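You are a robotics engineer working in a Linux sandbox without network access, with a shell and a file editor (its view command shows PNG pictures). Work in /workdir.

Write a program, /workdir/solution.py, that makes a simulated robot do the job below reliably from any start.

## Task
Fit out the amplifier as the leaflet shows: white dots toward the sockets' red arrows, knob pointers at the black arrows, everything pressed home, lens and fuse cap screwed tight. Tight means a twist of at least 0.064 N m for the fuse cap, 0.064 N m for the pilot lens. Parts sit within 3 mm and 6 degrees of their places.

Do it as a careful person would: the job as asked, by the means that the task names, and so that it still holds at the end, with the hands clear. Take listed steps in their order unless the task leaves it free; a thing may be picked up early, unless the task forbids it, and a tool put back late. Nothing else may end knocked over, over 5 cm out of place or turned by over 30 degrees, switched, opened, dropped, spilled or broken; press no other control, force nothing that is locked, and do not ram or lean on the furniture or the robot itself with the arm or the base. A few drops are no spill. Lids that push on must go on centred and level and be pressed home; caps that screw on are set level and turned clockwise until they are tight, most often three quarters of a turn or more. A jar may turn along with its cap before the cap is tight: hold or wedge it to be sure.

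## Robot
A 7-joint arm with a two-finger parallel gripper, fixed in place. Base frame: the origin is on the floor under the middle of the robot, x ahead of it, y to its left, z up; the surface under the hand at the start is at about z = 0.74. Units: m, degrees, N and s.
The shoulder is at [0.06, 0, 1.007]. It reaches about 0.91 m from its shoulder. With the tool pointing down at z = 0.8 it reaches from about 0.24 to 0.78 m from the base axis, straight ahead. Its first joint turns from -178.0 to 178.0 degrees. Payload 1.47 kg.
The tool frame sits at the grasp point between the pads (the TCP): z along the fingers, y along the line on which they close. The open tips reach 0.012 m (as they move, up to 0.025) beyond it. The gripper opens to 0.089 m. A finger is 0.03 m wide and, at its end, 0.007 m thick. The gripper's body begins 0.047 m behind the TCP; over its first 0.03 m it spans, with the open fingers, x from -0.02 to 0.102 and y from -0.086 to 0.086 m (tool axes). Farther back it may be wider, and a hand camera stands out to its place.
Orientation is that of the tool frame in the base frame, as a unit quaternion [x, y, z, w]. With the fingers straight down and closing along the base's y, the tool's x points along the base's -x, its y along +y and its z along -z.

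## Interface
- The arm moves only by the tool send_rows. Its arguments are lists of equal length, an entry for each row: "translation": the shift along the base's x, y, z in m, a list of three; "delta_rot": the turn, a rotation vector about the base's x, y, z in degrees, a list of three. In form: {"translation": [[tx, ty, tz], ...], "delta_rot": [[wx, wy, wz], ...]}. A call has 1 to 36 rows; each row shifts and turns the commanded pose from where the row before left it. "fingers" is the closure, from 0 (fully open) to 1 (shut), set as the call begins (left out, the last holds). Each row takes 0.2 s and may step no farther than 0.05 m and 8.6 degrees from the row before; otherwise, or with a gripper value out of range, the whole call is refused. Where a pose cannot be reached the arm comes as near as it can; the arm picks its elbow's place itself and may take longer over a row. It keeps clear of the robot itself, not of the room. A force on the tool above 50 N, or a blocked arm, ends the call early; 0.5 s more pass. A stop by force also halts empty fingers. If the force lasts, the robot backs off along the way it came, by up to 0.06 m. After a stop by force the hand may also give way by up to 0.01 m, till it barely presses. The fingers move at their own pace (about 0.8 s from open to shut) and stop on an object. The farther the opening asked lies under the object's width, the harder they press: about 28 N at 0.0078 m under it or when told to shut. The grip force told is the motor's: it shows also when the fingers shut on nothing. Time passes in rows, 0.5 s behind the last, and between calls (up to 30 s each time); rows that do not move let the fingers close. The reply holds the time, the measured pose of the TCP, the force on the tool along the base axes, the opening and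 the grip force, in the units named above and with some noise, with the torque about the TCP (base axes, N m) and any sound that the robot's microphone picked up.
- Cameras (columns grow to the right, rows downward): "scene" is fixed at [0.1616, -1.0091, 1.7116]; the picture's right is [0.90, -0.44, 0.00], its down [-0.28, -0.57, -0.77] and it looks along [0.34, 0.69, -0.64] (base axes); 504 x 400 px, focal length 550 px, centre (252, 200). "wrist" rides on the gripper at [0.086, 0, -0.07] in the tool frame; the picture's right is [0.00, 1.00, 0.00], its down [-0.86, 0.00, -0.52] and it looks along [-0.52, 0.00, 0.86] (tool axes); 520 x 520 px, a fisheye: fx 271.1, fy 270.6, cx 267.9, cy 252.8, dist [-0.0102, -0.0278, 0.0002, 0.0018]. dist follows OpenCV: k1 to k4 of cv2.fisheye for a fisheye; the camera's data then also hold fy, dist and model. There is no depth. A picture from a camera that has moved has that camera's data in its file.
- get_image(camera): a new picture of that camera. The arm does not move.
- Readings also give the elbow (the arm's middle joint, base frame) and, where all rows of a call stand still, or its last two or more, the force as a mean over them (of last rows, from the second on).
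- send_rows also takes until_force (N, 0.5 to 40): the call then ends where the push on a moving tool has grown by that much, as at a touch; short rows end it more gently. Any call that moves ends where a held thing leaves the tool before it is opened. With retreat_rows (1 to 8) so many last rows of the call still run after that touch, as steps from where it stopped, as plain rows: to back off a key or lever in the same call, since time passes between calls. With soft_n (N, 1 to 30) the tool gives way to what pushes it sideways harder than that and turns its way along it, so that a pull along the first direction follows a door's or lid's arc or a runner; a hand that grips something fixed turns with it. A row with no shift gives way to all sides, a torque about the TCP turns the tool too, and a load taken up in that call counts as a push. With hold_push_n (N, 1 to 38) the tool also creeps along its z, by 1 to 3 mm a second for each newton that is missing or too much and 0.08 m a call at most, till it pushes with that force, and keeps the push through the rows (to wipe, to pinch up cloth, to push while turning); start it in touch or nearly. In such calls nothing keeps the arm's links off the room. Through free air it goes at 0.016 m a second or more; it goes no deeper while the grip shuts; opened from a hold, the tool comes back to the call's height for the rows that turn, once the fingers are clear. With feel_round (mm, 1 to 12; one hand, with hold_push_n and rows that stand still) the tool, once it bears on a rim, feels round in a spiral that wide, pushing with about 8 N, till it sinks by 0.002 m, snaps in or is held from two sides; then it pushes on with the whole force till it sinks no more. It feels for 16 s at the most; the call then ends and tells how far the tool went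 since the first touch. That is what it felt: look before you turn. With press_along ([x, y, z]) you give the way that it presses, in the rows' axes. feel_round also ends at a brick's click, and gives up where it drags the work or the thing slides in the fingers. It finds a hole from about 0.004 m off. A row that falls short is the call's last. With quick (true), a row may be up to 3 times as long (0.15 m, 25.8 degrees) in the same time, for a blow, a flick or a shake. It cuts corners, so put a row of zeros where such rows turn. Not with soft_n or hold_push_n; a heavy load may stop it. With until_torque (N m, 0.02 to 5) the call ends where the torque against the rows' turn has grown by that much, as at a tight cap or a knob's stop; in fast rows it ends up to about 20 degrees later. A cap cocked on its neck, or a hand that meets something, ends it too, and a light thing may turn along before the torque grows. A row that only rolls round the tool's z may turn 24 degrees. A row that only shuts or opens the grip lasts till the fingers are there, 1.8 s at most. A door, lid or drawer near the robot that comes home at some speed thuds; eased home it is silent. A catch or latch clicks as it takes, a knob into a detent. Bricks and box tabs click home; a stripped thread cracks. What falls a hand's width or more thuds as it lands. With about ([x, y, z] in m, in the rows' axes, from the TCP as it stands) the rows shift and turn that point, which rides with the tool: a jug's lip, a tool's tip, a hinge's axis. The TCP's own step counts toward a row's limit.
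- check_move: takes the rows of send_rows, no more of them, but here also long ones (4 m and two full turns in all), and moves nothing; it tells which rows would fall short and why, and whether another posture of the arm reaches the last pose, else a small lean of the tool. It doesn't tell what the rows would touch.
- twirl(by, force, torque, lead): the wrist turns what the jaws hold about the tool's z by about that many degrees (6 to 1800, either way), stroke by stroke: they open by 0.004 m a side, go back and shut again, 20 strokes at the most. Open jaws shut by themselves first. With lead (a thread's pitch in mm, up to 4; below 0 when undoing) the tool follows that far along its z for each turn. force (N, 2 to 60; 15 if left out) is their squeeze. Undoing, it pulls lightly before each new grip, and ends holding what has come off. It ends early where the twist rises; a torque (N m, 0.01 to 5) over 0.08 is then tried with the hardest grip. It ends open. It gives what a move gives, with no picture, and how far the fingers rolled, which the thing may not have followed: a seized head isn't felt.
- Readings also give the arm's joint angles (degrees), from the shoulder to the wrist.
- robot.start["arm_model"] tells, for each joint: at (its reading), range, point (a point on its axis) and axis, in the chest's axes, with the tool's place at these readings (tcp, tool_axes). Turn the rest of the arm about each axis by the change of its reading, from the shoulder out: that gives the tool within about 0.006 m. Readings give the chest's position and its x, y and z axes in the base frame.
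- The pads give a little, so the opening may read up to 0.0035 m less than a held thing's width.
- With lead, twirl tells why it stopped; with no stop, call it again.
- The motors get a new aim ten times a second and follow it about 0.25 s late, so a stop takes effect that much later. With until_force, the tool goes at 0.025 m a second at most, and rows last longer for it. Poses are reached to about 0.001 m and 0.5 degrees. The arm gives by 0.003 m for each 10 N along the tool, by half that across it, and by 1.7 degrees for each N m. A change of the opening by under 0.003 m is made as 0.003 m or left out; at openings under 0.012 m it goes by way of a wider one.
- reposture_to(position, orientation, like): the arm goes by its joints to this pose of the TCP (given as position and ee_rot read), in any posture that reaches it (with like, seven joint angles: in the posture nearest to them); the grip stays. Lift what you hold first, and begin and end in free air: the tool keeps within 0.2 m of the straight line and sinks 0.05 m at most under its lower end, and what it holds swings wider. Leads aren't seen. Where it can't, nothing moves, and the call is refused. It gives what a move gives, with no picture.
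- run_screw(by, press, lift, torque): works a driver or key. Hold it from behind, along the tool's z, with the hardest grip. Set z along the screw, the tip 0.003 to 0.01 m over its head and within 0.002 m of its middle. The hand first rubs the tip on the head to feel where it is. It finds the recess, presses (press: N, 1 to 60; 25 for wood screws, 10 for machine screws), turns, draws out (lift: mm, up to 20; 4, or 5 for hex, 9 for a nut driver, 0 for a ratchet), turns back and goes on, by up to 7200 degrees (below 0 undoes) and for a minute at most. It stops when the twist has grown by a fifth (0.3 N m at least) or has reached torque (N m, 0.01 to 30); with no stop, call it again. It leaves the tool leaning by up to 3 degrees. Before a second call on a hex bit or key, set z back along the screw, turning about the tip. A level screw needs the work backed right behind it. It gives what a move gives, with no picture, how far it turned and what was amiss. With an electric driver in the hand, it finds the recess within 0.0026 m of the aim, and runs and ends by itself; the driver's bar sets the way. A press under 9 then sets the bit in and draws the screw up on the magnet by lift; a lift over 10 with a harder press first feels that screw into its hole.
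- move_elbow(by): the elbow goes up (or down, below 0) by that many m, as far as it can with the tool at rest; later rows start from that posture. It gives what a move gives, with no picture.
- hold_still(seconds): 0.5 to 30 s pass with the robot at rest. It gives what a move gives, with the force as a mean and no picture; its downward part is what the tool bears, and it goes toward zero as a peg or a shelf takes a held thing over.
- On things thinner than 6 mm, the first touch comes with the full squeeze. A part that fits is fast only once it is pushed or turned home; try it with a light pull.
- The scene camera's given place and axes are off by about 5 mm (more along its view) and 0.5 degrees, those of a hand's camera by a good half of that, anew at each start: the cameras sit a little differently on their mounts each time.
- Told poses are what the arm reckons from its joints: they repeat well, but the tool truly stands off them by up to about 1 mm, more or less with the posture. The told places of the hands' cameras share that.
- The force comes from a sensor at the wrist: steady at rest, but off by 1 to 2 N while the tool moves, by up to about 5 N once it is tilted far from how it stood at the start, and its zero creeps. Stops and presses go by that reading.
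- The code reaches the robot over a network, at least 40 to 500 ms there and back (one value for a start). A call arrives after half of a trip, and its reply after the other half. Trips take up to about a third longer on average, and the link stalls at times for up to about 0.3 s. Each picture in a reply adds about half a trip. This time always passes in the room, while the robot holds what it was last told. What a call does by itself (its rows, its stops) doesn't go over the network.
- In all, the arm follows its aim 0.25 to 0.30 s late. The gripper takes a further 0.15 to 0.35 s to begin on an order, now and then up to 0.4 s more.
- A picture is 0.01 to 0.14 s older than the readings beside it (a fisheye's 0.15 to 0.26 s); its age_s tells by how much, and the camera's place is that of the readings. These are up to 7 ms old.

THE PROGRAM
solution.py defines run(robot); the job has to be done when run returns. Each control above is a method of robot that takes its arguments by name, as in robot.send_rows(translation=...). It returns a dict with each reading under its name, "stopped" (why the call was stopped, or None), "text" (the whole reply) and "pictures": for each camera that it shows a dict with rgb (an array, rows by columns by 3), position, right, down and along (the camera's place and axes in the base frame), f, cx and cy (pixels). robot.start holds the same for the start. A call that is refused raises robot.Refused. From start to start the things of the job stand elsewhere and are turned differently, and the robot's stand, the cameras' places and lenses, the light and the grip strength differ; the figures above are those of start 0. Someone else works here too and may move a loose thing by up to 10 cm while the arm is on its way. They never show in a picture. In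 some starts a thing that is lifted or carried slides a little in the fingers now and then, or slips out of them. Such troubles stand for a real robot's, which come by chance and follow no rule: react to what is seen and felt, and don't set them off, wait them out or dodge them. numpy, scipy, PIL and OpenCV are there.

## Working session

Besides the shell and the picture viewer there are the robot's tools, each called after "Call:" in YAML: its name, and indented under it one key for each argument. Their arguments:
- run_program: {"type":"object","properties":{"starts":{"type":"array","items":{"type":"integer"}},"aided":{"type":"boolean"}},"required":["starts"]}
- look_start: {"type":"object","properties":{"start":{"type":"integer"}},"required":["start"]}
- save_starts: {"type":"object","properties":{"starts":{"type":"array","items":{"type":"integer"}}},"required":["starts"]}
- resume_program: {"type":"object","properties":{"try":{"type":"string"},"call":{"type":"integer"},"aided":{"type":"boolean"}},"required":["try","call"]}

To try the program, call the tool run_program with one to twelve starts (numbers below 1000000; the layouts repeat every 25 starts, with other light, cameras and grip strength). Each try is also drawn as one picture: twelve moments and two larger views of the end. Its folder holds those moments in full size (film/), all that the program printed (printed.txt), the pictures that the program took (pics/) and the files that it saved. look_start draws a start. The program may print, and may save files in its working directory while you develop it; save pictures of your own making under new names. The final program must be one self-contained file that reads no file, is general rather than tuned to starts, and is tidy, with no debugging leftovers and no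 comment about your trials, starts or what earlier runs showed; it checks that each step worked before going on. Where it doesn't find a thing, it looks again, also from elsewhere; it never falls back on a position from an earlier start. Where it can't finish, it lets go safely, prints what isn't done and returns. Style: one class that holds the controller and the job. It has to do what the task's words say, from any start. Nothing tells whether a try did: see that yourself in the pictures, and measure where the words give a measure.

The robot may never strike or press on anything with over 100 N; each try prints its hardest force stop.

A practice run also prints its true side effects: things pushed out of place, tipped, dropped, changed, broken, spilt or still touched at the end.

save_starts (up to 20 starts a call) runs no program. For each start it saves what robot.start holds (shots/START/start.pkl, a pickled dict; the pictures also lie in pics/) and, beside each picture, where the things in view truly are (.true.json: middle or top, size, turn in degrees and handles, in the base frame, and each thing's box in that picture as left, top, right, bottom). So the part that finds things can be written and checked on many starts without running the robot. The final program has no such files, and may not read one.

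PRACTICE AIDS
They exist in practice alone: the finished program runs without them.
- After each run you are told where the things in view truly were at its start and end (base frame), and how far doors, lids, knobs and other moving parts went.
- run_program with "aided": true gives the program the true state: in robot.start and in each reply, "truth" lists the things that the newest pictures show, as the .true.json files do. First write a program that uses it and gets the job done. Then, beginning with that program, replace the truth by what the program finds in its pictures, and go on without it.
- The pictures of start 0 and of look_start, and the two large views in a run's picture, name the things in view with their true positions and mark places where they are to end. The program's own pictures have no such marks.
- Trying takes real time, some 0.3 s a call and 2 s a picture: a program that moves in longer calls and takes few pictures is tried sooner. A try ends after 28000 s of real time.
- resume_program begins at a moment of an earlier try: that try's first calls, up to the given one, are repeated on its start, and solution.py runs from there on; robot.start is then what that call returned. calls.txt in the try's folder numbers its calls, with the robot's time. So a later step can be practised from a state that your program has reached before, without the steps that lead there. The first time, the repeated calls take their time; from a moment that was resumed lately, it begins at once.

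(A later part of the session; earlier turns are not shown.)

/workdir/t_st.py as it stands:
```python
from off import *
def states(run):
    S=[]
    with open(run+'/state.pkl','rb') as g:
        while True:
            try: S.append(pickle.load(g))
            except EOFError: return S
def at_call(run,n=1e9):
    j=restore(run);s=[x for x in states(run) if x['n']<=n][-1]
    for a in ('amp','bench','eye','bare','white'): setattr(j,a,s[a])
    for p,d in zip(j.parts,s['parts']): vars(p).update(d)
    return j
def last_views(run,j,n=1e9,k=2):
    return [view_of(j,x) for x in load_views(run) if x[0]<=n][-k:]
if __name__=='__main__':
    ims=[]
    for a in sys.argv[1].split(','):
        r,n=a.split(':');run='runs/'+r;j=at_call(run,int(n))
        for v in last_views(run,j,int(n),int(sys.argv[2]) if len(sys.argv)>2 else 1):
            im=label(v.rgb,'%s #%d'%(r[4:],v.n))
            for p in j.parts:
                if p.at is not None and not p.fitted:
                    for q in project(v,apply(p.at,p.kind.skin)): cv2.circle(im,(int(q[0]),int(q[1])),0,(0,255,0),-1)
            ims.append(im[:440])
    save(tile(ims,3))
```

```bash
cd /workdir && cat src/60*.py src/70*.py
```

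```text
    # ------------------------------------------------------------------------------ planning holds

    def ease(self, tools, opening, solids):
        """How awkward it is to bring the open hand to each of the tool poses and away again; inf where it can't."""
        shape, tools = tools.shape[:-2], tools.reshape(-1, 4, 4)
        slant, balls = lean(-tools[:, :3, 2]), hand_balls(opening)
        cost, live = np.full(len(tools), np.inf), np.flatnonzero(slant < 78)
        joints = np.zeros((len(tools), 7))
        joints[live], cost[live] = self.postures(tools[live], solids)
        gap, margin = np.full(len(tools), 5.0), 3.0 * (balls[:, 2] < -30)
        for back, up in ((0, 0), (12, 0), (28, 0), (STANDOFF, 0), (0, 18), (0, 45)):
            live = np.flatnonzero(np.isfinite(cost))
            if len(live) == 0:
                break
            frames = pose(up * Z) @ tools[live] @ pose(-back * Z)
            gap[live] = np.minimum(gap[live], clearance(frames, balls + np.outer(margin, (0, 0, 0, 1)), solids, 5.0))
            cost[gap < 0.8] = np.inf
            if back + up > 40:
                others, which = inverse(self.shoulder, frames)
                cost[np.setdiff1d(live, live[which[np.abs(others - joints[live[which]]).max(1) < 35]])] = np.inf
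        return (cost + (slant / 60) ** 2 + 0.12 * (5 - gap) ** 2).reshape(shape)

    def posture(self, tool, near):
        """The posture for a tool pose that is nearest to another."""
        joints = inverse(self.shoulder, tool[None])[0]
        apart = np.abs(joints - near).max(1)
        if not (apart < 50).any():
            raise RuntimeError("a place is out of the arm's reach")
        return joints[apart.argmin()]

    def approach(self, tool, standoff, solids, opening=None):
        """Goes to the standoff pose in a posture from which the tool pose is easily reached, and sets the fingers."""
        joints, cost = self.postures(tool[None], solids)
        if not np.isfinite(cost[0]):
            raise RuntimeError("a place is out of the arm's reach")
        if opening and abs(opening - self.opening) > 1:
            self.grip(opening)
        self.travel(self.posture(standoff, joints[0]), solids)
        if opening == 0:
            self.grip(0)

    def table_spots(self, part, count):
        """Handy places on the bare table."""
        solids = [solid for solid in self.solids(part) if solid[1][0] < 1000]
        spots = self.bare[distance(self.bare + 10 * Z, solids, 80) > 20 + part.kind.height / 2]
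        reach = np.linalg.norm((spots - self.shoulder)[:, :2], axis=1)
        cost = np.abs(reach - 470) + np.linalg.norm(spots - self.amp[:3, 3] - PLATE * Z, axis=1) / 3 - distance(spots + 10 * Z, solids, 90)
        chosen = []
        for spot in spots[np.argsort(cost)]:
            if len(chosen) < count and all(np.linalg.norm(spot - other) > 130 for other in chosen):
                chosen.append(spot)
        return pose(np.reshape(chosen, (-1, 3)))

    @staticmethod
    def forfeits(part, grips):
        """What each hold forfeits, and more where one like it has gone wrong with this part."""
        return grips.forfeits + sum(1.5 * (grips.holds[:, :3, 2] @ hold[:3, 2] > 0.99) for hold in part.failed)

    def ease_of(self, kind, grips, poses, solids):
        """The ease of every hold on a part in each of the poses."""
        return self.ease(poses[:, None] @ grips.holds, kind.opening, solids)

    @staticmethod
    def make_hop(part, grips, hold, cost, start, end, **more):
        """A hop takes a part from one pose to another in one hold."""
        return SimpleNamespace(part=part, hold=grips.holds[hold], width=grips.widths[hold], cost=cost, start=start, end=end, **more)

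    def rests(self, part):
        return (self.table_spots(part, 3)[:, None] @ part.kind.rests).reshape(-1, 4, 4)

    def plan_hop(self, part, goals, surcharges, solids):
        """The next hop that brings a part toward any of the goals, by way of the table where one hold won't do."""
        grips = part.kind.usual
        starts, rests, forfeits = part.at @ grips.rolls, self.rests(part), self.forfeits(part, grips)
        take, put, lay = (self.ease_of(part.kind, grips, poses, solids) for poses in (starts, goals, rests))
        ends = put = put + surcharges
        for _ in range(2):
            onward = (lay + ends.min(0) + forfeits).min(1) + HOP
            ends = np.vstack([put, lay + onward[:, None]])
        total = take.min(0) + ends.min(0) + forfeits
        hold = total.argmin()
        end = ends[:, hold].argmin()
        return self.make_hop(part, grips, hold, total[hold], starts[take[:, hold].argmin()], np.concatenate([goals, rests])[end],
                             final=end < len(goals))

    def plan_escape(self, part, solids):
        """The hop that brings a part out of a tight place onto the bare table, in a spare hold."""
        grips = part.kind.spare
        starts, rests = part.at @ grips.rolls, self.rests(part)
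        take, lay = (self.ease_of(part.kind, grips, poses, solids) for poses in (starts, rests))
        total = take.min(0) + lay.min(0) + self.forfeits(part, grips)
        hold = total.argmin()
        return self.make_hop(part, grips, hold, total[hold], starts[take[:, hold].argmin()], rests[lay[:, hold].argmin()], final=False)

    def plan_screw(self, part, goal, solids):
        """The hop that sets a standing cap on its thread with room to turn it, and the angle of a stroke."""
        kind, grips, step = part.kind, part.kind.usual, 5
        usable = np.flatnonzero(clearance(grips.holds, hand_balls(kind.opening), [box(-300, 300, -300, 300, -99, 0)]) > 0.8)
        holds, starts, ends = grips.holds[usable], part.at @ grips.rolls, goal @ turn(Z, np.arange(0, 360, step))
        take, put = (self.ease(poses[:, None] @ holds, kind.opening, solids) for poses in (starts, ends))
        joints = self.postures((ends[:, None] @ holds).reshape(-1, 4, 4), solids)[0].reshape(put.shape + (7,))
        smooth = np.where(np.abs(joints - np.roll(joints, 1, 0)).max(2) < 3 * step, 0, np.inf)
        forfeits = 2 * self.forfeits(part, grips)[usable] + lean(-holds[:, :3, 2]) / 30
        worst, totals, strokes = put, [], np.arange(step, 121, step)
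        for steps, stroke in enumerate(strokes, 1):
            worst = np.maximum(worst, np.roll(put, steps, 0) + np.roll(smooth, steps - 1, 0))
            totals.append(worst + forfeits + (300 / stroke if stroke >= 25 else np.inf))
        total = np.array(totals) + take.min(0)
        stroke, roll, hold = np.unravel_index(total.argmin(), total.shape)
        return self.make_hop(part, grips, usable[hold], total.min(), starts[take[:, hold].argmin()], ends[roll],
                             final=True, least=np.min(totals), stroke=float(strokes[stroke]))

    def plan_fit(self, part, goal, solids):
        """The hop that takes a standing part to its place, turned just so unless it is a shield."""
        kind, grips = part.kind, part.kind.usual
        starts, ends = part.at @ grips.rolls, goal @ grips.rolls
        take, put = (self.ease_of(kind, grips, poses, solids) for poses in (starts, ends))
        put += 2 * self.forfeits(part, grips) + lean(-grips.holds[:, :3, 2]) / 15
        total = put + (take.min(0) if kind is SHIELD else take)
        roll, hold = np.unravel_index(total.argmin(), total.shape)
        return self.make_hop(part, grips, hold, total.min(), starts[take[:, hold].argmin() if kind is SHIELD else roll], ends[roll],
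                             final=True, least=put.min())

    def plan_nudge(self, part, solids):
        """The best way for the shut fingers to roll a lying part aside or to push it lengthways: a tool pose and a shift."""
        kind, best = part.kind, (np.inf, None, None)
        if not kind.round:
            return best[1:]
        axis, centre = unit(part.at[:3, 2] * [1, 1, 0]), middle(kind, part.at)
        crests = apply(part.at, np.outer(kind.anchors, Z)) + kind.width / 2 * Z
        options = [(crests, 28 * way, 14 * way) for way in (np.cross(Z, axis), np.cross(axis, Z))]
        options += [([centre - (kind.height / 2 + 13) * way - 5 * Z], (run + 6) * way, run * way) for way in (axis, -axis) for run in (20, 45)]
        azimuth, slant, roll = grid(np.arange(0, 360, 45), (0, 15, 30, 45), (0, 180))
        skin = apply(along(part.at[:3, 3], part.at[:3, 2], Z), kind.skin)
        upper, tried = skin[skin[:, 2] > centre[2] - 4], [way for place, way in part.nudges if np.linalg.norm(place - centre) < 8]
        for tips, shift, travel in options:
            gaps = distance(skin + 3 * Z + np.linspace(0, 1, 5)[:, None, None] * travel, solids).min(1)
            if gaps.min() < min(gaps[0], 0) - 1 or any(way @ unit(shift) > 0.9 for way in tried):
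                continue
            side = unit(shift) if tips is crests else np.cross(Z, axis)
            hands = along((0, 0, 0), -(turn(Z, azimuth) @ turn(Y, slant))[:, :3, 2], side) @ turn(Z, roll) @ pose(-fingertips(0) * Z)
            tools = (pose(tips)[:, None] @ hands).reshape(-1, 4, 4)
            cost = np.max([self.ease(pose(share * shift) @ tools, 0, solids) for share in (0, 0.5, 1)], 0) + np.tile(slant, len(tips)) / 10
            afterwards = self.ease_of(kind, kind.usual, pose(travel) @ part.at @ kind.usual.rolls, solids).min()
            room = distance(upper + travel + 8 * Z, solids, 20).mean()
            total = cost.min() + min(afterwards, 12) - room
            if total < best[0]:
                best = total, tools[cost.argmin()], shift
        return best[1:]

    def stands(self, part, solids, shunned):
        """Poses away from a shunned part in which a part can stand and be taken from above, and a surcharge on each hold."""
        kind, grips = part.kind, part.kind.usual
        if kind.keyed:
            places = self.bench @ pose([(x, y, BOARD + 1) for x, y in RINGS])
            column = np.array([(0, 0, z, kind.radius) for z in range(32, 130, 10)])
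            places = places[clearance(places, column, self.part_solids(part)) > 3]
        else:
            places = self.table_spots(part, 3)
        if shunned is not part:
            places = places[np.linalg.norm(places[:, :3, 3] - middle(shunned.kind, shunned.at), axis=1) > 130]
        if lean(part.at[:3, 2]) < 8:
            places = places[np.linalg.norm((places - part.at)[:, :3, 3], axis=1) > 30]
        if len(places) == 0 or kind in (GUARD, FUSE):
            return self.rests(part), 0
        goals, slant = places[:, None] @ grips.rolls, lean(-grips.holds[:, :3, 2])
        onward = self.ease(goals[:, ::3, None] @ grips.holds[slant < 1], kind.opening, solids).min(2)
        surcharges = np.minimum(onward, 4).mean(1) + np.where(np.isfinite(onward).any(1), 0, 6)
        goals, surcharges = goals.reshape(-1, 4, 4), np.repeat(surcharges, len(grips.rolls))
        if kind.height < 30:
            tipped = goals @ pose(Z) @ resting(kind, turn(Y, -28))
            goals, surcharges = np.concatenate([goals, tipped]), np.concatenate([surcharges, surcharges + 2])
        return goals, surcharges[:, None] + kind.keyed * slant / 45

    # ------------------------------------------------------------------------------ skills

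    def take(self, hop):
        """Grips a part as planned and lifts it; tells whether it was still there."""
        part, kind, tool = hop.part, hop.part.kind, hop.start @ hop.hold
        standoff = tool @ pose(-STANDOFF * Z)
        self.hop = hop
        self.approach(tool, standoff, self.solids(), kind.opening)
        if not self.confirm(part):
            return False
        if self.move(tool, step=5, until_force=7):
            if np.linalg.norm((self.tool() - tool)[:3, 3]) > 3.5:
                self.move(standoff)
                raise RuntimeError(f"the fingers met something on their way to the {kind.name}")
            self.shift(Z)
        self.grip(hop.width - 9)
        if abs(self.width() + 1 - hop.width) > min(4.5, hop.width / 2):
            self.grip(kind.opening)
            self.move(standoff)
            raise RuntimeError(f"the fingers missed the {kind.name}")
        self.in_hand = pose((invert(self.tool()) @ tool)[:3, 3] * [1, 0, 1]) @ invert(hop.hold)
        self.held, self.held_width, part.at = part, self.width(), None
        self.load = np.c_[apply(self.in_hand, kind.skin), np.full(len(kind.skin), 2.0)]
        self.heard.discard("snap")
        if self.shift(40 * Z, step=5, until_force=15):
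            self.check_hold()
            raise RuntimeError(f"the {kind.name} didn't come free")
        self.check_hold()
        return True

    def confirm(self, part):
        """Tells from the standoff whether a part still is where it was seen; it isn't doubted twice at one place."""
        view, centre, support = self.snap(), middle(part.kind, part.at), self.support(part)
        self.hide([view], part)
        here = self.refine(part.kind, part.at, [view], support, (0.5, 0.5, 0.5, 1, 1, 0), 3)[0]
        near = self.refine(part.kind, part.at, [view], support, (3, 3, 3, 3, 3, 0))[0]
        self.dbg = here, near
        if here > max(0.15, near - 0.15) or any(np.linalg.norm(centre - place) < 4 for place in part.doubts):
            return True
        part.doubts.append(centre)
        return False

    def check_hold(self):
        """Notes where a part that has slipped out will have landed."""
        if self.width() < self.held_width - 3:
            part, at = self.held, self.tool() @ self.in_hand
            part.at = pose((self.ground(middle(part.kind, at)) - apply(at, part.kind.skin)[:, 2].min()) * Z) @ at
            self.held, self.load = None, np.zeros((0, 4))
            raise RuntimeError(f"the {part.kind.name} slipped out of the fingers")

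    def above(self, goal):
        """How far the held part is above a pose."""
        return (self.tool() @ self.in_hand - goal)[2, 3]

    def lower(self, goal, entry):
        """Carries the held part over a pose and lowers it till it touches, which it may from the entry height on."""
        tool = goal @ invert(self.in_hand)
        self.approach(tool, pose((entry + 28) * Z) @ tool, self.solids())
        self.check_hold()
        if not self.move(pose((entry + 4) * Z) @ tool, step=5, until_force=5):
            self.move(pose(-9 * Z) @ tool, step=1.2, until_force=4)
        self.check_hold()

    def probe(self, goal, lengthways, sideways):
        """Lifts the held part a little and lowers it again, so far aside of a pose; tells how high it lands."""
        tool = goal @ invert(self.in_hand)
        across, height = unit(tool[:3, 1] * [1, 1, 0]), self.above(goal)
        aside = pose(lengthways * np.cross(Z, across) + sideways * across) @ tool
        heights = np.linspace(height + 4, -6, min(int(height / 1.2) + 8, 30))
        self.follow(np.concatenate([[pose(4 * Z) @ self.aim], pose(np.outer(heights, Z)) @ aside]), until_force=4)
        self.check_hold()
        return self.above(goal)

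    def seat(self, goal, entry, rim, force=0):
        """Lowers the held part into its place; while it lands higher than the rim height, pushes or tries again a little aside."""
        self.lower(goal, entry)
        if self.above(goal) > entry + 8:
            raise RuntimeError(f"the {self.held.kind.name} touched too early")
        for aside in [(0, 0)] + PROBES:
            if any(aside):
                self.probe(goal, *aside)
            if force and self.above(goal) > rim:
                self.push(force, self.above(goal) - rim / 2)
                self.check_hold()
            if self.above(goal) < rim:
                return
        raise RuntimeError(f"the {self.held.kind.name} didn't go into its place")

    def let_go(self, at):
        """Opens the fingers round the held part, which is then at that pose, and draws back."""
        part = self.held
        self.grip(part.kind.opening)
        part.at, self.held, self.load = at, None, np.zeros((0, 4))
        self.move(self.aim @ pose(-STANDOFF * Z), step=10)

    def set_down(self, at):
        """Puts the held part down: a standing valve in its ring, anything else on the ground."""
        kind = self.held.kind
        if (kind.keyed or kind in (GUARD, FUSE)) and lean(at[:3, 2]) < 1:
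            self.seat(at, 13 if kind.round else 26, 6)
        else:
            self.lower(at, 4)
        self.let_go(at)

    def lay_aside(self):
        """Lays the held part on the bare table, as flat as the hand allows."""
        kind = self.held.kind
        yaw, tip, roll = grid(np.arange(0, 360, 30), (0, 10, 20, 30), (0, 180))
        flat = turn(Y, tip - 90) @ turn(Z, roll) if kind.round else turn(X, 90 - tip) @ turn(Z, roll)
        rests = (self.table_spots(self.held, 3)[:, None] @ resting(kind, turn(Z, yaw) @ flat))
        cost = self.ease(rests @ invert(self.in_hand), kind.opening, self.solids()) + tip / 5
        if not np.isfinite(cost).any():
            raise RuntimeError(f"no place to lay the {kind.name} down")
        rest = rests[np.unravel_index(cost.argmin(), cost.shape)]
        self.lower(rest, 25)
        self.let_go(rest)

    def nudge(self, part):
        """Rolls or pushes a part a little way into the open; tells whether there was a way to."""
        tool, shift = self.plan_nudge(part, self.solids(part))
        if tool is None:
            return False
        part.nudges.append((middle(part.kind, part.at), unit(shift)))
        self.approach(tool, pose(45 * Z) @ tool, self.solids(), 0)
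        if not self.move(pose(8 * Z) @ tool, step=5, until_force=4):
            self.move(pose(-3 * Z) @ tool, step=0.8, until_force=2.5)
        if abs(unit(shift) @ part.at[:3, 2]) < 0.3:
            self.shift(shift, step=1.2, still=3, hold_push_n=4, press_along=[0, 0, -1])
        else:
            self.shift(shift, step=1.6, until_force=8)
            self.shift(-2 * unit(shift))
        self.shift(6 * Z, step=1)
        self.shift(40 * Z)
        return True

    def twist(self, axis, degrees, step=5.0, rise=0.0, **options):
        """Turns the hand about an upright axis."""
        shares = np.linspace(0, 1, int(np.clip(np.ceil(abs(degrees) / step), 1, 36)) + 1)[1:]
        return self.follow(pose(axis + np.outer(rise * shares, Z)) @ turn(Z, degrees * shares) @ pose(-axis) @ self.aim, **options)

    def torque(self, axis):
        """The torque on the tool about an upright axis."""
        force = self.rest()
        return self.reading["moment"][2] + np.cross(self.tool()[:3, 3] - axis, force)[2] / 1000

    def turned(self, start):
        """How far the hand has turned clockwise since it was at a pose."""
        return wrap(heading((start @ invert(self.aim))[:, 0]))

    def catch_thread(self, hop, entry, rim):
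        """Sets the held cap on its neck and turns it till it withstands a light pull; tells where the turn began."""
        axis = hop.end[:3, 3]
        self.lower(hop.end, entry)
        for aside in [(0, 0)] + PROBES:
            if (self.probe(hop.end, *aside) if any(aside) else self.above(hop.end)) < rim:
                start = self.aim
                self.shift(-1.2 * Z)
                cocked = self.twist(axis, -min(hop.stroke, 50), step=3, until_torque=0.1)
                if not cocked and self.shift(6 * Z, step=0.5, until_force=4):
                    return start
                self.twist(axis, self.turned(start))
        raise RuntimeError(f"the {self.held.kind.name} didn't catch its thread")

    def tighten(self, axis, start, stroke, zero):
        """One stroke on a thread, in small steps once it gets stiff; tells whether the cap is tight."""
        stiff = False
        while stroke - self.turned(start) > 1.5:
            left = stroke - self.turned(start)
            if stiff:
                stopped = self.twist(axis, -min(left, 3))
            else:
                stopped = self.twist(axis, -left, rise=-left * LEAD / 360, until_torque=0.09)
            torque = self.torque(axis) - zero
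            log("STROKE %.0f %s %.3f" % (self.turned(start), stopped, torque), self.reading["force"], self.width())
            if torque > TIGHT:
                return True
            stiff = stopped or torque > TIGHT / 2
        return False

    def push(self, limit, depth):
        """Presses straight down till something snaps home, the force reaches the limit or the tool has sunk so deep.

        The arm gives outward under the load, so the aim leans toward the shoulder and yields to any side force.
        """
        zero, force, start = self.rest(), np.zeros(3), self.tool()
        inward = unit((self.shoulder - start[:3, 3]) * [1, 1, 0])
        for _ in range(14):
            if force[2] > limit - 1.5 or "snap" in self.heard or (start - self.tool())[2, 3] > depth:
                break
            step = min(0.6 * (limit - force[2]), 5 if limit > 20 else 2.5)
            self.shift(step * (0.3 * inward - Z) + 0.3 * force * [1, 1, 0], step=2, still=2)
            force = self.reading["force"] - zero
        self.move(self.tool(), step=4)

    def press(self, point, force=0):
        """Touches a point from above with the shut fingertips, and presses on it with up to that force.

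        Tells how far above the point the tips came to rest.
        """
        solids = [solid for solid in self.solids() if distance(point[None] - 2 * Z, [solid])[0] > 0]
        slant, roll = grid((0, 10, 20), np.arange(0, 360, 15))
        outward = unit((point - self.shoulder) * [1, 1, 0])
        tools = along(point, np.tan(np.radians(slant))[:, None] * outward - Z, level(roll)) @ pose(-fingertips(0) * Z)
        tool = tools[(self.ease(pose(6 * Z) @ tools, 0, solids) + slant).argmin()]
        self.approach(tool, pose(25 * Z) @ tool, self.solids(), 0)
        if not self.move(pose(9 * Z) @ tool, step=5, until_force=5):
            self.move(pose(-8 * Z) @ tool, step=0.6, until_force=3)
        if force:
            self.push(force, 12)
        height = (self.tool() - tool)[2, 3]
        self.move(pose(25 * Z) @ tool, step=10)
        return height
```

```bash
cd /workdir && cat src/80*.py src/90*.py; cat t_sur.py; cat t_plan.py
```

```text
    # ------------------------------------------------------------------------------ fetching a part

    def examine(self, part):
        """Finds a part, and which way round it is."""
        views = self.locate(part)
        if part.kind is SHIELD:
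            self.find_open_end(part)
        elif part.kind is KNOB and abs(part.at[2, 2]) > 0.99:
            self.find_pointer(part, views)

    def plan_stand(self, part, shunned=None):
        """The next hop toward a place where a part stands in the open."""
        solids = self.solids(part)
        hop = self.plan_hop(part, *self.stands(part, solids, shunned or part), solids)
        hop.final = False
        return hop if np.isfinite(hop.cost) else self.plan_escape(part, solids)

    def can_take(self, part, solids):
        return any(np.isfinite(self.ease_of(part.kind, grips, part.at @ grips.rolls, solids)).any()
                   for grips in (part.kind.usual, part.kind.spare))

    def move_away(self, other, part):
        """Takes a neighbour away from a part; tells whether there was a way to."""
        if not self.can_take(other, self.solids(other)):
            return False
        self.examine(other)
        hop = self.plan_stand(other, part)
        if np.isfinite(hop.cost) and self.take(hop):
            self.set_down(hop.end)
        return np.isfinite(hop.cost)

    def make_room(self, part):
        """Moves the neighbour that keeps the fingers from a part; else nudges the part; else moves any neighbour."""
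        others = [other for other in self.parts if other is not part and not other.fitted and other.at is not None]
        gaps = [distance(apply(other.at, other.kind.skin), placed(part.at, part.kind.solids), 99).min() for other in others]
        near = [others[index] for index in np.argsort(gaps) if gaps[index] < 70]
        if not (any(self.can_take(part, self.solids(part, other)) and self.move_away(other, part) for other in near)
                or self.nudge(part) or any(other.kind is not FUSE and self.move_away(other, part) for other in near)
                or any(lean(other.at[:3, 2]) > 20 and self.nudge(other) for other in near)):
            raise RuntimeError(f"no way to take the {part.kind.name}")

    def plan_next(self, part, goal, may_move):
        """The next hop of a part on its way to its place; it may be moved first where that gives a better hold."""
        kind, solids = part.kind, self.solids(part)
        if kind in (GUARD, FUSE):
            hop = self.plan_hop(part, goal @ kind.usual.rolls, lean(-kind.usual.holds[:, :3, 2]) / 20, solids)
            return hop if np.isfinite(hop.cost) else self.plan_escape(part, solids)
        if lean(part.at[:3, 2]) > 8:
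            return self.plan_stand(part)
        if kind.keyed:
            self.find_dot(part)
        hop = (self.plan_screw if kind in (CAP, LENS) else self.plan_fit)(part, goal, solids)
        if not np.isfinite(hop.least):
            raise RuntimeError(f"the hand can't reach the {kind.name}'s place")
        if not np.isfinite(hop.cost) or (hop.cost > hop.least + 4 and may_move):
            other = self.plan_stand(part)
            hop = other if np.isfinite(other.cost) else hop
        return hop

    def fetch(self, part, goal):
        """Takes a part in a hold that suits its place, after standing it up or giving it room where need be."""
        may_move = True
        for _ in range(14):
            self.examine(part)
            hop = self.plan_next(part, goal, may_move)
            if not np.isfinite(hop.cost):
                self.make_room(part)
            elif self.take(hop):
                if hop.final:
                    return hop
                may_move &= lean(hop.start[:3, 2]) > 8
                self.set_down(hop.end)
        raise RuntimeError(f"the {part.kind.name} couldn't be taken the right way")

    # ------------------------------------------------------------------------------ the steps

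    def press_home(self, part):
        height = self.press(apply(part.at, part.kind.height * Z), 42)
        if not -4 < height < (3 if "snap" in self.heard else 1.5):
            raise RuntimeError(f"the {part.kind.name} isn't home")

    def push_on(self, part, goal, entry, rim):
        """Sets a valve, the capacitor, a shield or the guard in its place and presses it home."""
        self.seat(self.fetch(part, goal).end, entry, rim, 11)
        self.let_go(goal)
        self.press_home(part)

    def insert_fuse(self, part, goal, entry, rim):
        self.seat(self.fetch(part, goal).end, entry, rim)
        self.let_go(goal)
        if abs(self.press(apply(goal, FUSE.height * Z))) > 3.5:
            raise RuntimeError("the fuse isn't in its holder")

    def screw_on(self, part, goal, entry, rim):
        """Sets the lens or the fuse cap on its neck and turns it, stroke by stroke, till it is tight."""
        hop = self.fetch(part, goal)
        start = self.catch_thread(hop, entry, rim)
        axis, width, total = goal[:3, 3], hop.width, 0.0
        part.at, self.held, self.load = goal, None, np.zeros((0, 4))
        while total < 1500:
            total += self.turned(start)
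            self.grip(part.kind.opening)
            self.twist(axis, self.turned(start), step=8)
            zero = self.torque(axis)
            self.grip(width - 9)
            if abs(self.width() - width) > 4.5:
                break
            if self.tighten(axis, start, hop.stroke, zero):
                log("TIGHT", total + self.turned(start))
                self.held = part
                self.let_go(goal)
                if abs(self.press(apply(goal, part.kind.height * Z)) + 0.5) > 2:
                    raise RuntimeError(f"the {part.kind.name} isn't down on its seat")
                return
        self.grip(part.kind.opening)
        raise RuntimeError(f"the {part.kind.name} didn't get tight")

    def fit_knob(self, part, goal, entry, rim):
        """Sets a knob on its shaft, turns it till its pointer is right and presses it home."""
        hop = self.fetch(part, goal)
        self.seat(hop.end, entry, rim, 11)
        tool = self.aim
        self.let_go(goal)
        for _ in range(4):
            view = self.look(apply(goal, KNOB.height * Z), 130, self.solids())
            pointer = self.pointer_in(view, goal)
            if pointer is None:
                break
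            error = wrap(pointer - heading(goal[:3, 0]))
            log("POINTER", error, truth_of(self, KNOB, goal[:3, 3]))
            if abs(error) < 2.5:
                return self.press_home(part)
            self.approach(tool, tool @ pose(-STANDOFF * Z), self.solids(), KNOB.opening)
            self.move(pose(Z) @ tool, step=5, until_force=5)
            self.grip(KNOB.width - 9)
            self.twist(goal[:3, 3], -np.clip(error, -15, 15), step=2, until_torque=0.1)
            self.grip(KNOB.opening)
            self.move(self.aim @ pose(-STANDOFF * Z), step=10)
        raise RuntimeError("a knob's pointer isn't at its arrow")

    # ------------------------------------------------------------------------------ the job

    def steps(self):
        """The leaflet's steps: the kind of part, its pose on the chassis, how it is fitted, and two heights above that pose.

        From the first of them on the part may touch; below the second it has found its way in.
        """
        valves = zip((RECTIFIER, CAPACITOR, PREAMP, PREAMP, POWER, POWER), SOCKETS)
        return ([(kind, pose((*place, VALVE_FOOT)) @ HALF_TURN, self.push_on, 13, 7) for kind, place in valves]
                + [(SHIELD, pose((*place, 805)), self.push_on, 72, 8) for place in SOCKETS[2:4]]
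                + [(GUARD, pose((*np.mean(BUSHES, 0), 803)) @ turn(Z, 90), self.push_on, 50, 9),
                   (FUSE, pose((*HOLDER, 806)), self.insert_fuse, 19, 12),
                   (LENS, pose((*LAMP, 807)), self.screw_on, 12, 5.2),
                   (CAP, pose((*HOLDER, 818)), self.screw_on, 22, 5.6)]
                + [(KNOB, pose((*place, 806)), self.fit_knob, 15, 8) for place in SHAFTS])

    def put_back(self):
        """Gets rid of the held part: a valve is laid aside, anything else goes back to where it came from if it can."""
        ways = [lambda: self.set_down(self.hop.start)] * (not self.held.kind.keyed) + [self.lay_aside]
        for way in ways:
            try:
                self.check_hold()
                self.shift(70 * Z, step=5, until_force=25)
                self.check_hold()
                return way()
            except RuntimeError:
                if self.held is None:
                    return
        self.shift(-170 * Z, step=5, until_force=4)
        self.let_go(self.tool() @ self.in_hand)

    def recover(self):
        """Frees the hand after a step has gone wrong."""
        self.rest()
        self.aim = self.tool()
        if self.hop is not None:
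            self.hop.part.failed.append(self.hop.hold)
        if self.held is not None:
            self.put_back()
        self.shift(30 * Z, step=5, until_force=15)
        self.hop = None

    def carry_out(self, kind, place, method, entry, rim):
        """Does one step, with whichever loose part of its kind is handiest, and tries again where it goes wrong."""
        parts = [part for part in self.parts if part.kind is kind and not part.fitted]
        parts.sort(key=lambda part: 200 if part.at is None else lean(part.at[:3, 2]))
        for attempt in range(6):
            part = parts[0]
            try:
                self.check_chassis()
                method(part, self.amp @ place, entry, rim)
            except (RuntimeError, self.robot.Refused) as trouble:
                print(f"{trouble}; trying again")
                self.recover()
                if attempt % 2 and (part.at is None or np.linalg.norm((part.at - self.amp @ place)[:3, 3]) > 30):
                    parts.append(parts.pop(0))
            else:
                part.fitted, self.hop = True, None
                return True
        return False

    def secure(self):
        """Presses the guard, the shields and the knobs home anew when something was heard to pop loose."""
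        if "pop" in self.heard:
            self.heard.clear()
            for part in self.parts:
                if part.fitted and part.kind in (GUARD, SHIELD, KNOB):
                    self.press_home(part)
                    self.heard.discard("snap")

    def work(self):
        """Does the leaflet's steps in their order, and prints those that are left undone."""
        steps = self.steps()
        try:
            self.find_kit()
            self.survey(SURVEYS[0])
            while steps and self.carry_out(*steps[0]):
                steps.pop(0)
                self.secure()
        except (RuntimeError, self.robot.Refused) as trouble:
            print(f"stopped: {trouble}")
        if self.held is not None:
            self.shift(-250 * Z, step=8, until_force=4)
            self.grip(self.held.kind.opening)
        self.shift(80 * Z, until_force=15)
        print("not done: " + ", ".join(step[0].name for step in steps) if steps else "the amplifier is fitted out")


def run(robot):
    AmplifierJob(robot).work()
from t_det import *
def truths(j,V):
    T={}
    for v in V:
        for t in v.truth or []:
            if t['name'] in NAMES: T[(t['name'],tuple(np.round(np.array(t['centre'])/.003)))]=t
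    return list(T.values())
def compare(j,T,tol=4):
    o=[]
    for p in j.parts:
        if p.at is None: o.append(p.kind.name+' NONE');continue
        c=[t for t in T if NAMES[t['name']] is p.kind]
        if not c: continue
        t=min(c,key=lambda t:np.linalg.norm(told(j,t)-middle(p.kind,p.at)));e=np.linalg.norm(told(j,t)-middle(p.kind,p.at));tl=lean(p.at[:3,2])
        if e>tol or abs(tl-t['tilt'])>8 or p.quality<.35: o.append('%s e%.0f t%.0f/%d q%.2f'%(p.kind.name[:5],e,tl,t['tilt'],p.quality))
    return o
def plan_image(j,V):
    P=plan_view(j.bench@pose((20,0,755)),290,540,1.);tot=0;W=1e-9
    for v in V:
        px=project(v,P);a=v.pose[:3,3]-P;d=np.linalg.norm(a,axis=-1);w=(sample(v.depth,px)>d-70)*(a[...,2]/d)**30+1e-12
        tot=tot+w[...,None]*sample(v.rgb,px);W=W+w
    im=label(tot/W[...,None],'')
    for p in j.parts:
        if p.at is None: continue
        for q in apply(invert(j.bench)@p.at,p.kind.skin): cv2.circle(im,(int(q[1]+540),int(q[0]+270)),0,(0,255,0),-1)
        q=apply(invert(j.bench)@p.at,0*Z);cv2.putText(im,p.kind.name[:3],(int(q[1]+540),int(q[0]+270)),0,.4,(255,0,255))
    return im
if __name__=='__main__':
  ims=[]
  for r in RUNS:
    s=r.split('start')[1]
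    if sys.argv[1]!='a' and s not in sys.argv[1].split(','): continue
    j=restore(r);V=[view_of(j,x) for x in load_views(r)[5:11]];t0=time.time()
    j.take_stock(V);pickle.dump(j.bare,open(f'tmp/bare{s}.pkl','wb'));print(len(j.bare),apply(invert(j.bench),j.table_spots(j.parts[1],3)[:,:3,3])[:,:2].round().tolist(),end=' ')
    print(s,'%.0fs'%(time.time()-t0),compare(j,truths(j,V)),flush=True);ims.append(plan_image(j,V))
    pickle.dump([p.at for p in j.parts],open(f'tmp/sur{s}.pkl','wb'))
  save(tile(ims[:4],2))
from t_st import *
def sim(j,tag):
    t0=time.time();o=[];txt=[]
    def take(hop):
        p=hop.part;h=hop.hold;esc=not any((h==x).all() for x in p.kind.usual.holds)
        txt.append('%s%s%.1f/%d>%d%s'%('' if p is cur else '['+p.kind.name[:3]+']','ESC'*esc,hop.cost,lean(-(hop.start@h)[:3,2]),lean(-(hop.end@h)[:3,2]),'s%d'%hop.stroke if hasattr(hop,'stroke') else ''));j.held=p;return True
    def set_down(at):
        k=j.held.kind
        if k in (KNOB,CAP,LENS):
            c=middle(k,at)*[1,1,0];c=c+j.ground(c)*Z
            at=pose(c) if lean(at[:3,2])<30 else pose(c)@resting(k,turn(Z,heading(at[:3,2]))@turn(Y,90))
        j.held.at=at
    def nudge(p):
        tool,sh=j.plan_nudge(p,j.solids(p))
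        if tool is None: return False
        p.nudges.append((middle(p.kind,p.at),unit(sh)))
        roll=abs(unit(sh)@p.at[:3,2])<.3;txt.append(('' if p is cur else '['+p.kind.name[:3]+']')+('ROLL' if roll else 'PUSH'));p.at=pose(sh/2 if roll else sh-6*unit(sh))@p.at;return True
    j.take,j.set_down,j.nudge=take,set_down,nudge
    j.examine=lambda p:[0];j.find_dot=lambda p:None;j.pointer_in=lambda v,a:np.random.rand()*360
    done=[p.kind for p in j.parts if p.fitted]
    for k,pl,*_ in j.steps()[:LAST]:
        if k in done: done.remove(k);continue
        cur=[p for p in j.parts if p.kind is k and not p.fitted][0];txt.clear()
        if cur.at is None: txt.append('missing')
        else:
            try: j.fetch(cur,j.amp@pl)
            except RuntimeError as e: txt.append('!!'+str(e)+str(apply(invert(j.amp),middle(k,cur.at)).round()))
        cur.at=j.amp@pl;cur.fitted=True;o.append(k.name[:3]+' '+' '.join(txt))
    print(tag,'%.0fs'%(time.time()-t0),' | '.join(o),flush=True)
def job_of(s):
    if ':' in s:
        r,n=s.split(':');j=at_call('runs/'+r,int(n))
    else:
        j=restore(f'runs/012_start{s}');j.bare=pickle.load(open(f'tmp/bare{s}.pkl','rb'))
        for p,at in zip(j.parts,pickle.load(open(f'tmp/sur{s}.pkl','rb'))): p.at=at
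    for p in j.parts: p.nudges,p.failed,p.doubts=[],[],[]
    return j
if __name__=='__main__':
    LAST=int(sys.argv[2]) if len(sys.argv)>2 else 99
    for s in sys.argv[1].split(','): sim(job_of(s),s)
```

```bash
cd /workdir && (OMP_NUM_THREADS=1 timeout 570 python t_sur.py 0,1,2,3,4,5,6,7,8,9,10,11,12 > tmp/sa.txt 2>&1 &  OMP_NUM_THREADS=1 timeout 570 python t_sur.py 13,14,15,16,17,18,19,20,21,22,23,24 > tmp/sb.txt 2>&1; wait); cat tmp/sa.txt tmp/sb.txt; ls runs | grep 012
```

```text
167 [[-195.0, -315.0], [-195.0, 375.0], [-195.0, -165.0]] 0 17s ['pream e2 t81/90 q0.87', 'fuse  e481 t90/0 q0.69', 'lens e4 t0/27 q0.81', 'fuse NONE']
152 [[-195.0, -135.0], [-195.0, 15.0], [-135.0, 435.0]] 1 15s ['shiel e4 t97/80 q0.77', 'shiel e6 t97/80 q0.72', 'power e35 t19/91 q0.89', 'fuse  e171 t180/0 q0.55', 'fuse NONE']
166 [[-195.0, -285.0], [-225.0, 345.0], [-195.0, -135.0]] 2 16s ['knob e2 t92/32 q0.87', 'fuse  e498 t180/0 q0.69', 'lens e3 t151/139 q0.72', 'fuse NONE']
156 [[-225.0, -165.0], [-195.0, -15.0], [-195.0, 135.0]] 3 17s ['shiel e8 t90/90 q0.89', 'knob e3 t89/0 q0.72', 'lens e2 t14/32 q0.83', 'fuse NONE']
147 [[-195.0, -135.0], [-195.0, 15.0], [-75.0, 435.0]] 4 16s ['pream e4 t80/93 q0.79', 'lens e4 t0/90 q0.70', 'fuse NONE']
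156 [[-225.0, -405.0], [-255.0, 375.0], [-195.0, 225.0]] 7 15s ['fuse NONE']
164 [[-195.0, 375.0], [-195.0, -315.0], [-195.0, -165.0]] 9 15s ['lens e1 t154/166 q0.76', 'fuse NONE']
145 [[-165.0, 435.0], [-195.0, -105.0], [-255.0, -345.0]] 10 14s ['fuse  e478 t88/0 q0.69', 'lens e4 t0/27 q0.74', 'fuse NONE']
163 [[-225.0, 285.0], [-195.0, -345.0], [-195.0, 135.0]] 13 16s ['shiel e9 t89/90 q0.84', 'fuse NONE']
160 [[315.0, 315.0], [135.0, -435.0], [45.0, 435.0]] 14 16s ['guard e15 t86/87 q0.56', 'shiel e5 t87/100 q0.65', 'knob e5 t104/0 q0.80', 'fuse NONE']
155 [[-225.0, 285.0], [-195.0, -315.0], [-195.0, 105.0]] 15 14s ['fuse NONE']
164 [[-225.0, 285.0], [-165.0, -405.0], [-195.0, 135.0]] 18 16s ['shiel e7 t90/90 q0.82', 'knob e6 t114/0 q0.80', 'fuse NONE']
012_start0
012_start1
012_start10
012_start13
012_start14
012_start15
012_start18
012_start2
012_start3
012_start4
012_start7
012_start9
```

```bash
cd /workdir && cat t_det.py off.py | head -120; OMP_NUM_THREADS=1 python t_sur.py 0,1,2,10
```

```text
from off import *
NAMES={'plug-in capacitor':CAPACITOR,'rectifier valve':RECTIFIER,'preamp valve':PREAMP,'power valve':POWER,'valve shield':SHIELD,'valve guard':GUARD,'fuse cap':CAP,'pilot lens':LENS,'pointer knob':KNOB}
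def centre(k,at): return apply(at,k.height/2*Z)
def told(j,t):
    a=round(heading(j.amp[:,0])/45)*45
    o=np.array([491,-378,0]) if a==-45 else np.round(j.amp[:3,3]*[1,1,0]/5)*5
    return apply(j.amp@invert(pose(o)@turn(Z,a)),1000*np.array(t['centre']))
def draw(v,k,at,size=None,n=200):
    c=centre(k,at);size=size or (1.5*k.height+20 if k.round else 190)
    im=billboard(v,c,size,n);f=along(c,unit(v.pose[:3,3]-c),v.pose[:3,1])
    a=along(at[:3,3],at[:3,2],v.pose[:3,3]-c) if k.round else at
    P=apply(a,k.edges[:,:3] if k.round else k.spots[:-60,:3]);e=apply(invert(f),v.pose[:3,3]);L=apply(invert(f),P);L=e+(L-e)*(e[2]/(e[2]-L[:,2]))[:,None]
    for p in L: cv2.circle(im,(int(round((n-1)*(.5+p[1]/size))),int(round((n-1)*(.5+p[0]/size)))),0,(0,255,0),-1)
    p=apply(invert(f),at[:3,3]);cv2.circle(im,(int((n-1)*(.5+p[1]/size)),int((n-1)*(.5+p[0]/size))),2,(255,0,255),-1)
    return im
if __name__=='__main__':
    ims=[];out={};E={}
    for s in ('0,1,2,3,4,7,9,10,13,14,15,18' if sys.argv[1]=='a' else sys.argv[1]).split(','):
        j,C=close_views(f'runs/012_start{s}')
        for i,(t,V) in enumerate(C):
            k=NAMES[t['name']];c=told(j,t)
            if len(sys.argv)>2 and k.name[:3] not in sys.argv[2]: continue
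            t0=time.time();[j.read(v) for v in V];t1=time.time()
            at,q=j.detect(k,V,c,(45,45) if k.height>40 else (15,15))
            if at is None: print(s,k.name,'none');continue
            e=centre(k,at)-c;tl=lean(at[:3,2]);tl=180-tl if k is KNOB and tl>90 else tl;out[(s,i)]=at;E.setdefault(k.name,[]).append([*np.abs(e[:2]),e[2],e@at[:3,2],abs(tl-t['tilt']),q])
            bad=np.linalg.norm(e)>4 or abs(tl-t['tilt'])>6 or q<.35
            if bad: print(s,k.name,e,'tilt %.0f/%d q%.2f'%(tl,t['tilt'],q),'%.1f %.1f'%(t1-t0,time.time()-t1))
            if bad or len(sys.argv)>2: ims.append(label(draw(V[0],k,at,n=180),'%s %.1f t%.0f/%d q%.2f'%(s,np.linalg.norm(e),tl,t['tilt'],q)))
    save(tile(ims[:70],10));pickle.dump(out,open('tmp/fits_%s.pkl'%sys.argv[1][0],'wb'))
    np.set_printoptions(precision=2)
    for n,e in E.items(): print(n,np.median(e,0),'minq %.2f'%np.min(e,0)[-1])
import glob,sys,pickle,json,time,os
exec(''.join(open(f).read() for f in sorted(glob.glob('/workdir/src/[0-8]*.py'))))
np.set_printoptions(precision=1,suppress=True,linewidth=200)
cv2.setNumThreads(1)
class Fake:
    class Refused(Exception): pass
    def __init__(s,start): s.start=start
def load_views(run):
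    out=[]
    with open(run+'/views.pkl','rb') as f:
        while True:
            try: out.append(pickle.load(f))
            except EOFError: return out
def tile(ims,k):
    h=max(i.shape[0] for i in ims);w=max(i.shape[1] for i in ims)
    ims=[np.pad(i,((0,h-i.shape[0]),(0,w-i.shape[1]),(0,0))) for i in ims]
    while len(ims)%k: ims=ims+[np.zeros_like(ims[0])]
    return np.vstack([np.hstack(ims[i:i+k]) for i in range(0,len(ims),k)])
def label(im,t,y=14):
    im=np.ascontiguousarray(np.clip(im,0,255).astype(np.uint8));cv2.putText(im,str(t),(3,y),0,0.45,(255,255,0),1);return im
def save(im,name='a'): cv2.imwrite('/workdir/tmp/%s.png'%name,np.clip(im,0,255).astype(np.uint8)[:,:,::-1])
def restore(run):
    j=AmplifierJob(Fake(pickle.load(open(run+'/start.pkl','rb'))))
    if os.path.exists(run+'/cal.pkl'):
        j.amp,j.eye=pickle.load(open(run+'/cal.pkl','rb'));j.bench=j.amp
    return j
def view_of(j,rec):
    j.reading=rec[2];v=j.make_view(list(rec[1]['pictures'].values())[0]);v.truth=rec[1].get('truth');v.n=rec[0];return v
RUNS=sorted(glob.glob('/workdir/runs/012_start*'),key=lambda r:int(r.split('start')[1]))
def close_views(run):
    """[(truth, [views])] of a survey run"""
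    j=restore(run);L=load_views(run);todo=pickle.load(open(run+'/todo.pkl','rb'));k=11;out=[]
    for t in todo:
        if 'cartridge' in t['name']: continue
        n=2 if max(t['size'])>0.05 or 'lens' in t['name'] else 1
        out.append((t,[view_of(j,x) for x in L[k:k+n]]));k+=n
    return j,out
def billboard(v,c,size,n=300,up=None,ticks=0):
    d=unit(v.pose[:3,3]-c);f=along(c,d,v.pose[:3,1] if up is None else -np.asarray(up,float))
    P=plan_view(f,size/2,size/2,size/(n-1));px=project(v,P).astype(np.float32)
    im=label(cv2.remap(v.rgb,px[...,0],px[...,1],cv2.INTER_CUBIC),'')
    if ticks:
        for a in np.arange(-20,21)*ticks:
            for b in np.arange(-20,21)*ticks:
                cv2.circle(im,(int(round((n-1)*(.5+a/size))),int(round((n-1)*(.5+b/size)))),1,(255,0,0) if a==0 or b==0 else (0,255,0),-1)
    return im
167 [[-195.0, -315.0], [-195.0, 375.0], [-195.0, -165.0]] 0 15s ['pream e2 t81/90 q0.87', 'fuse  e481 t90/0 q0.69', 'lens e4 t0/27 q0.81', 'fuse NONE']
152 [[-195.0, -135.0], [-195.0, 15.0], [-135.0, 435.0]] 1 15s ['shiel e4 t97/80 q0.77', 'shiel e6 t97/80 q0.72', 'power e35 t19/91 q0.89', 'fuse  e171 t180/0 q0.55', 'fuse NONE']
166 [[-195.0, -285.0], [-225.0, 345.0], [-195.0, -135.0]] 2 14s ['knob e2 t92/32 q0.87', 'fuse  e498 t180/0 q0.69', 'lens e3 t151/139 q0.72', 'fuse NONE']
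145 [[-165.0, 435.0], [-195.0, -105.0], [-255.0, -345.0]] 10 13s ['fuse  e478 t88/0 q0.69', 'lens e4 t0/27 q0.74', 'fuse NONE']
```

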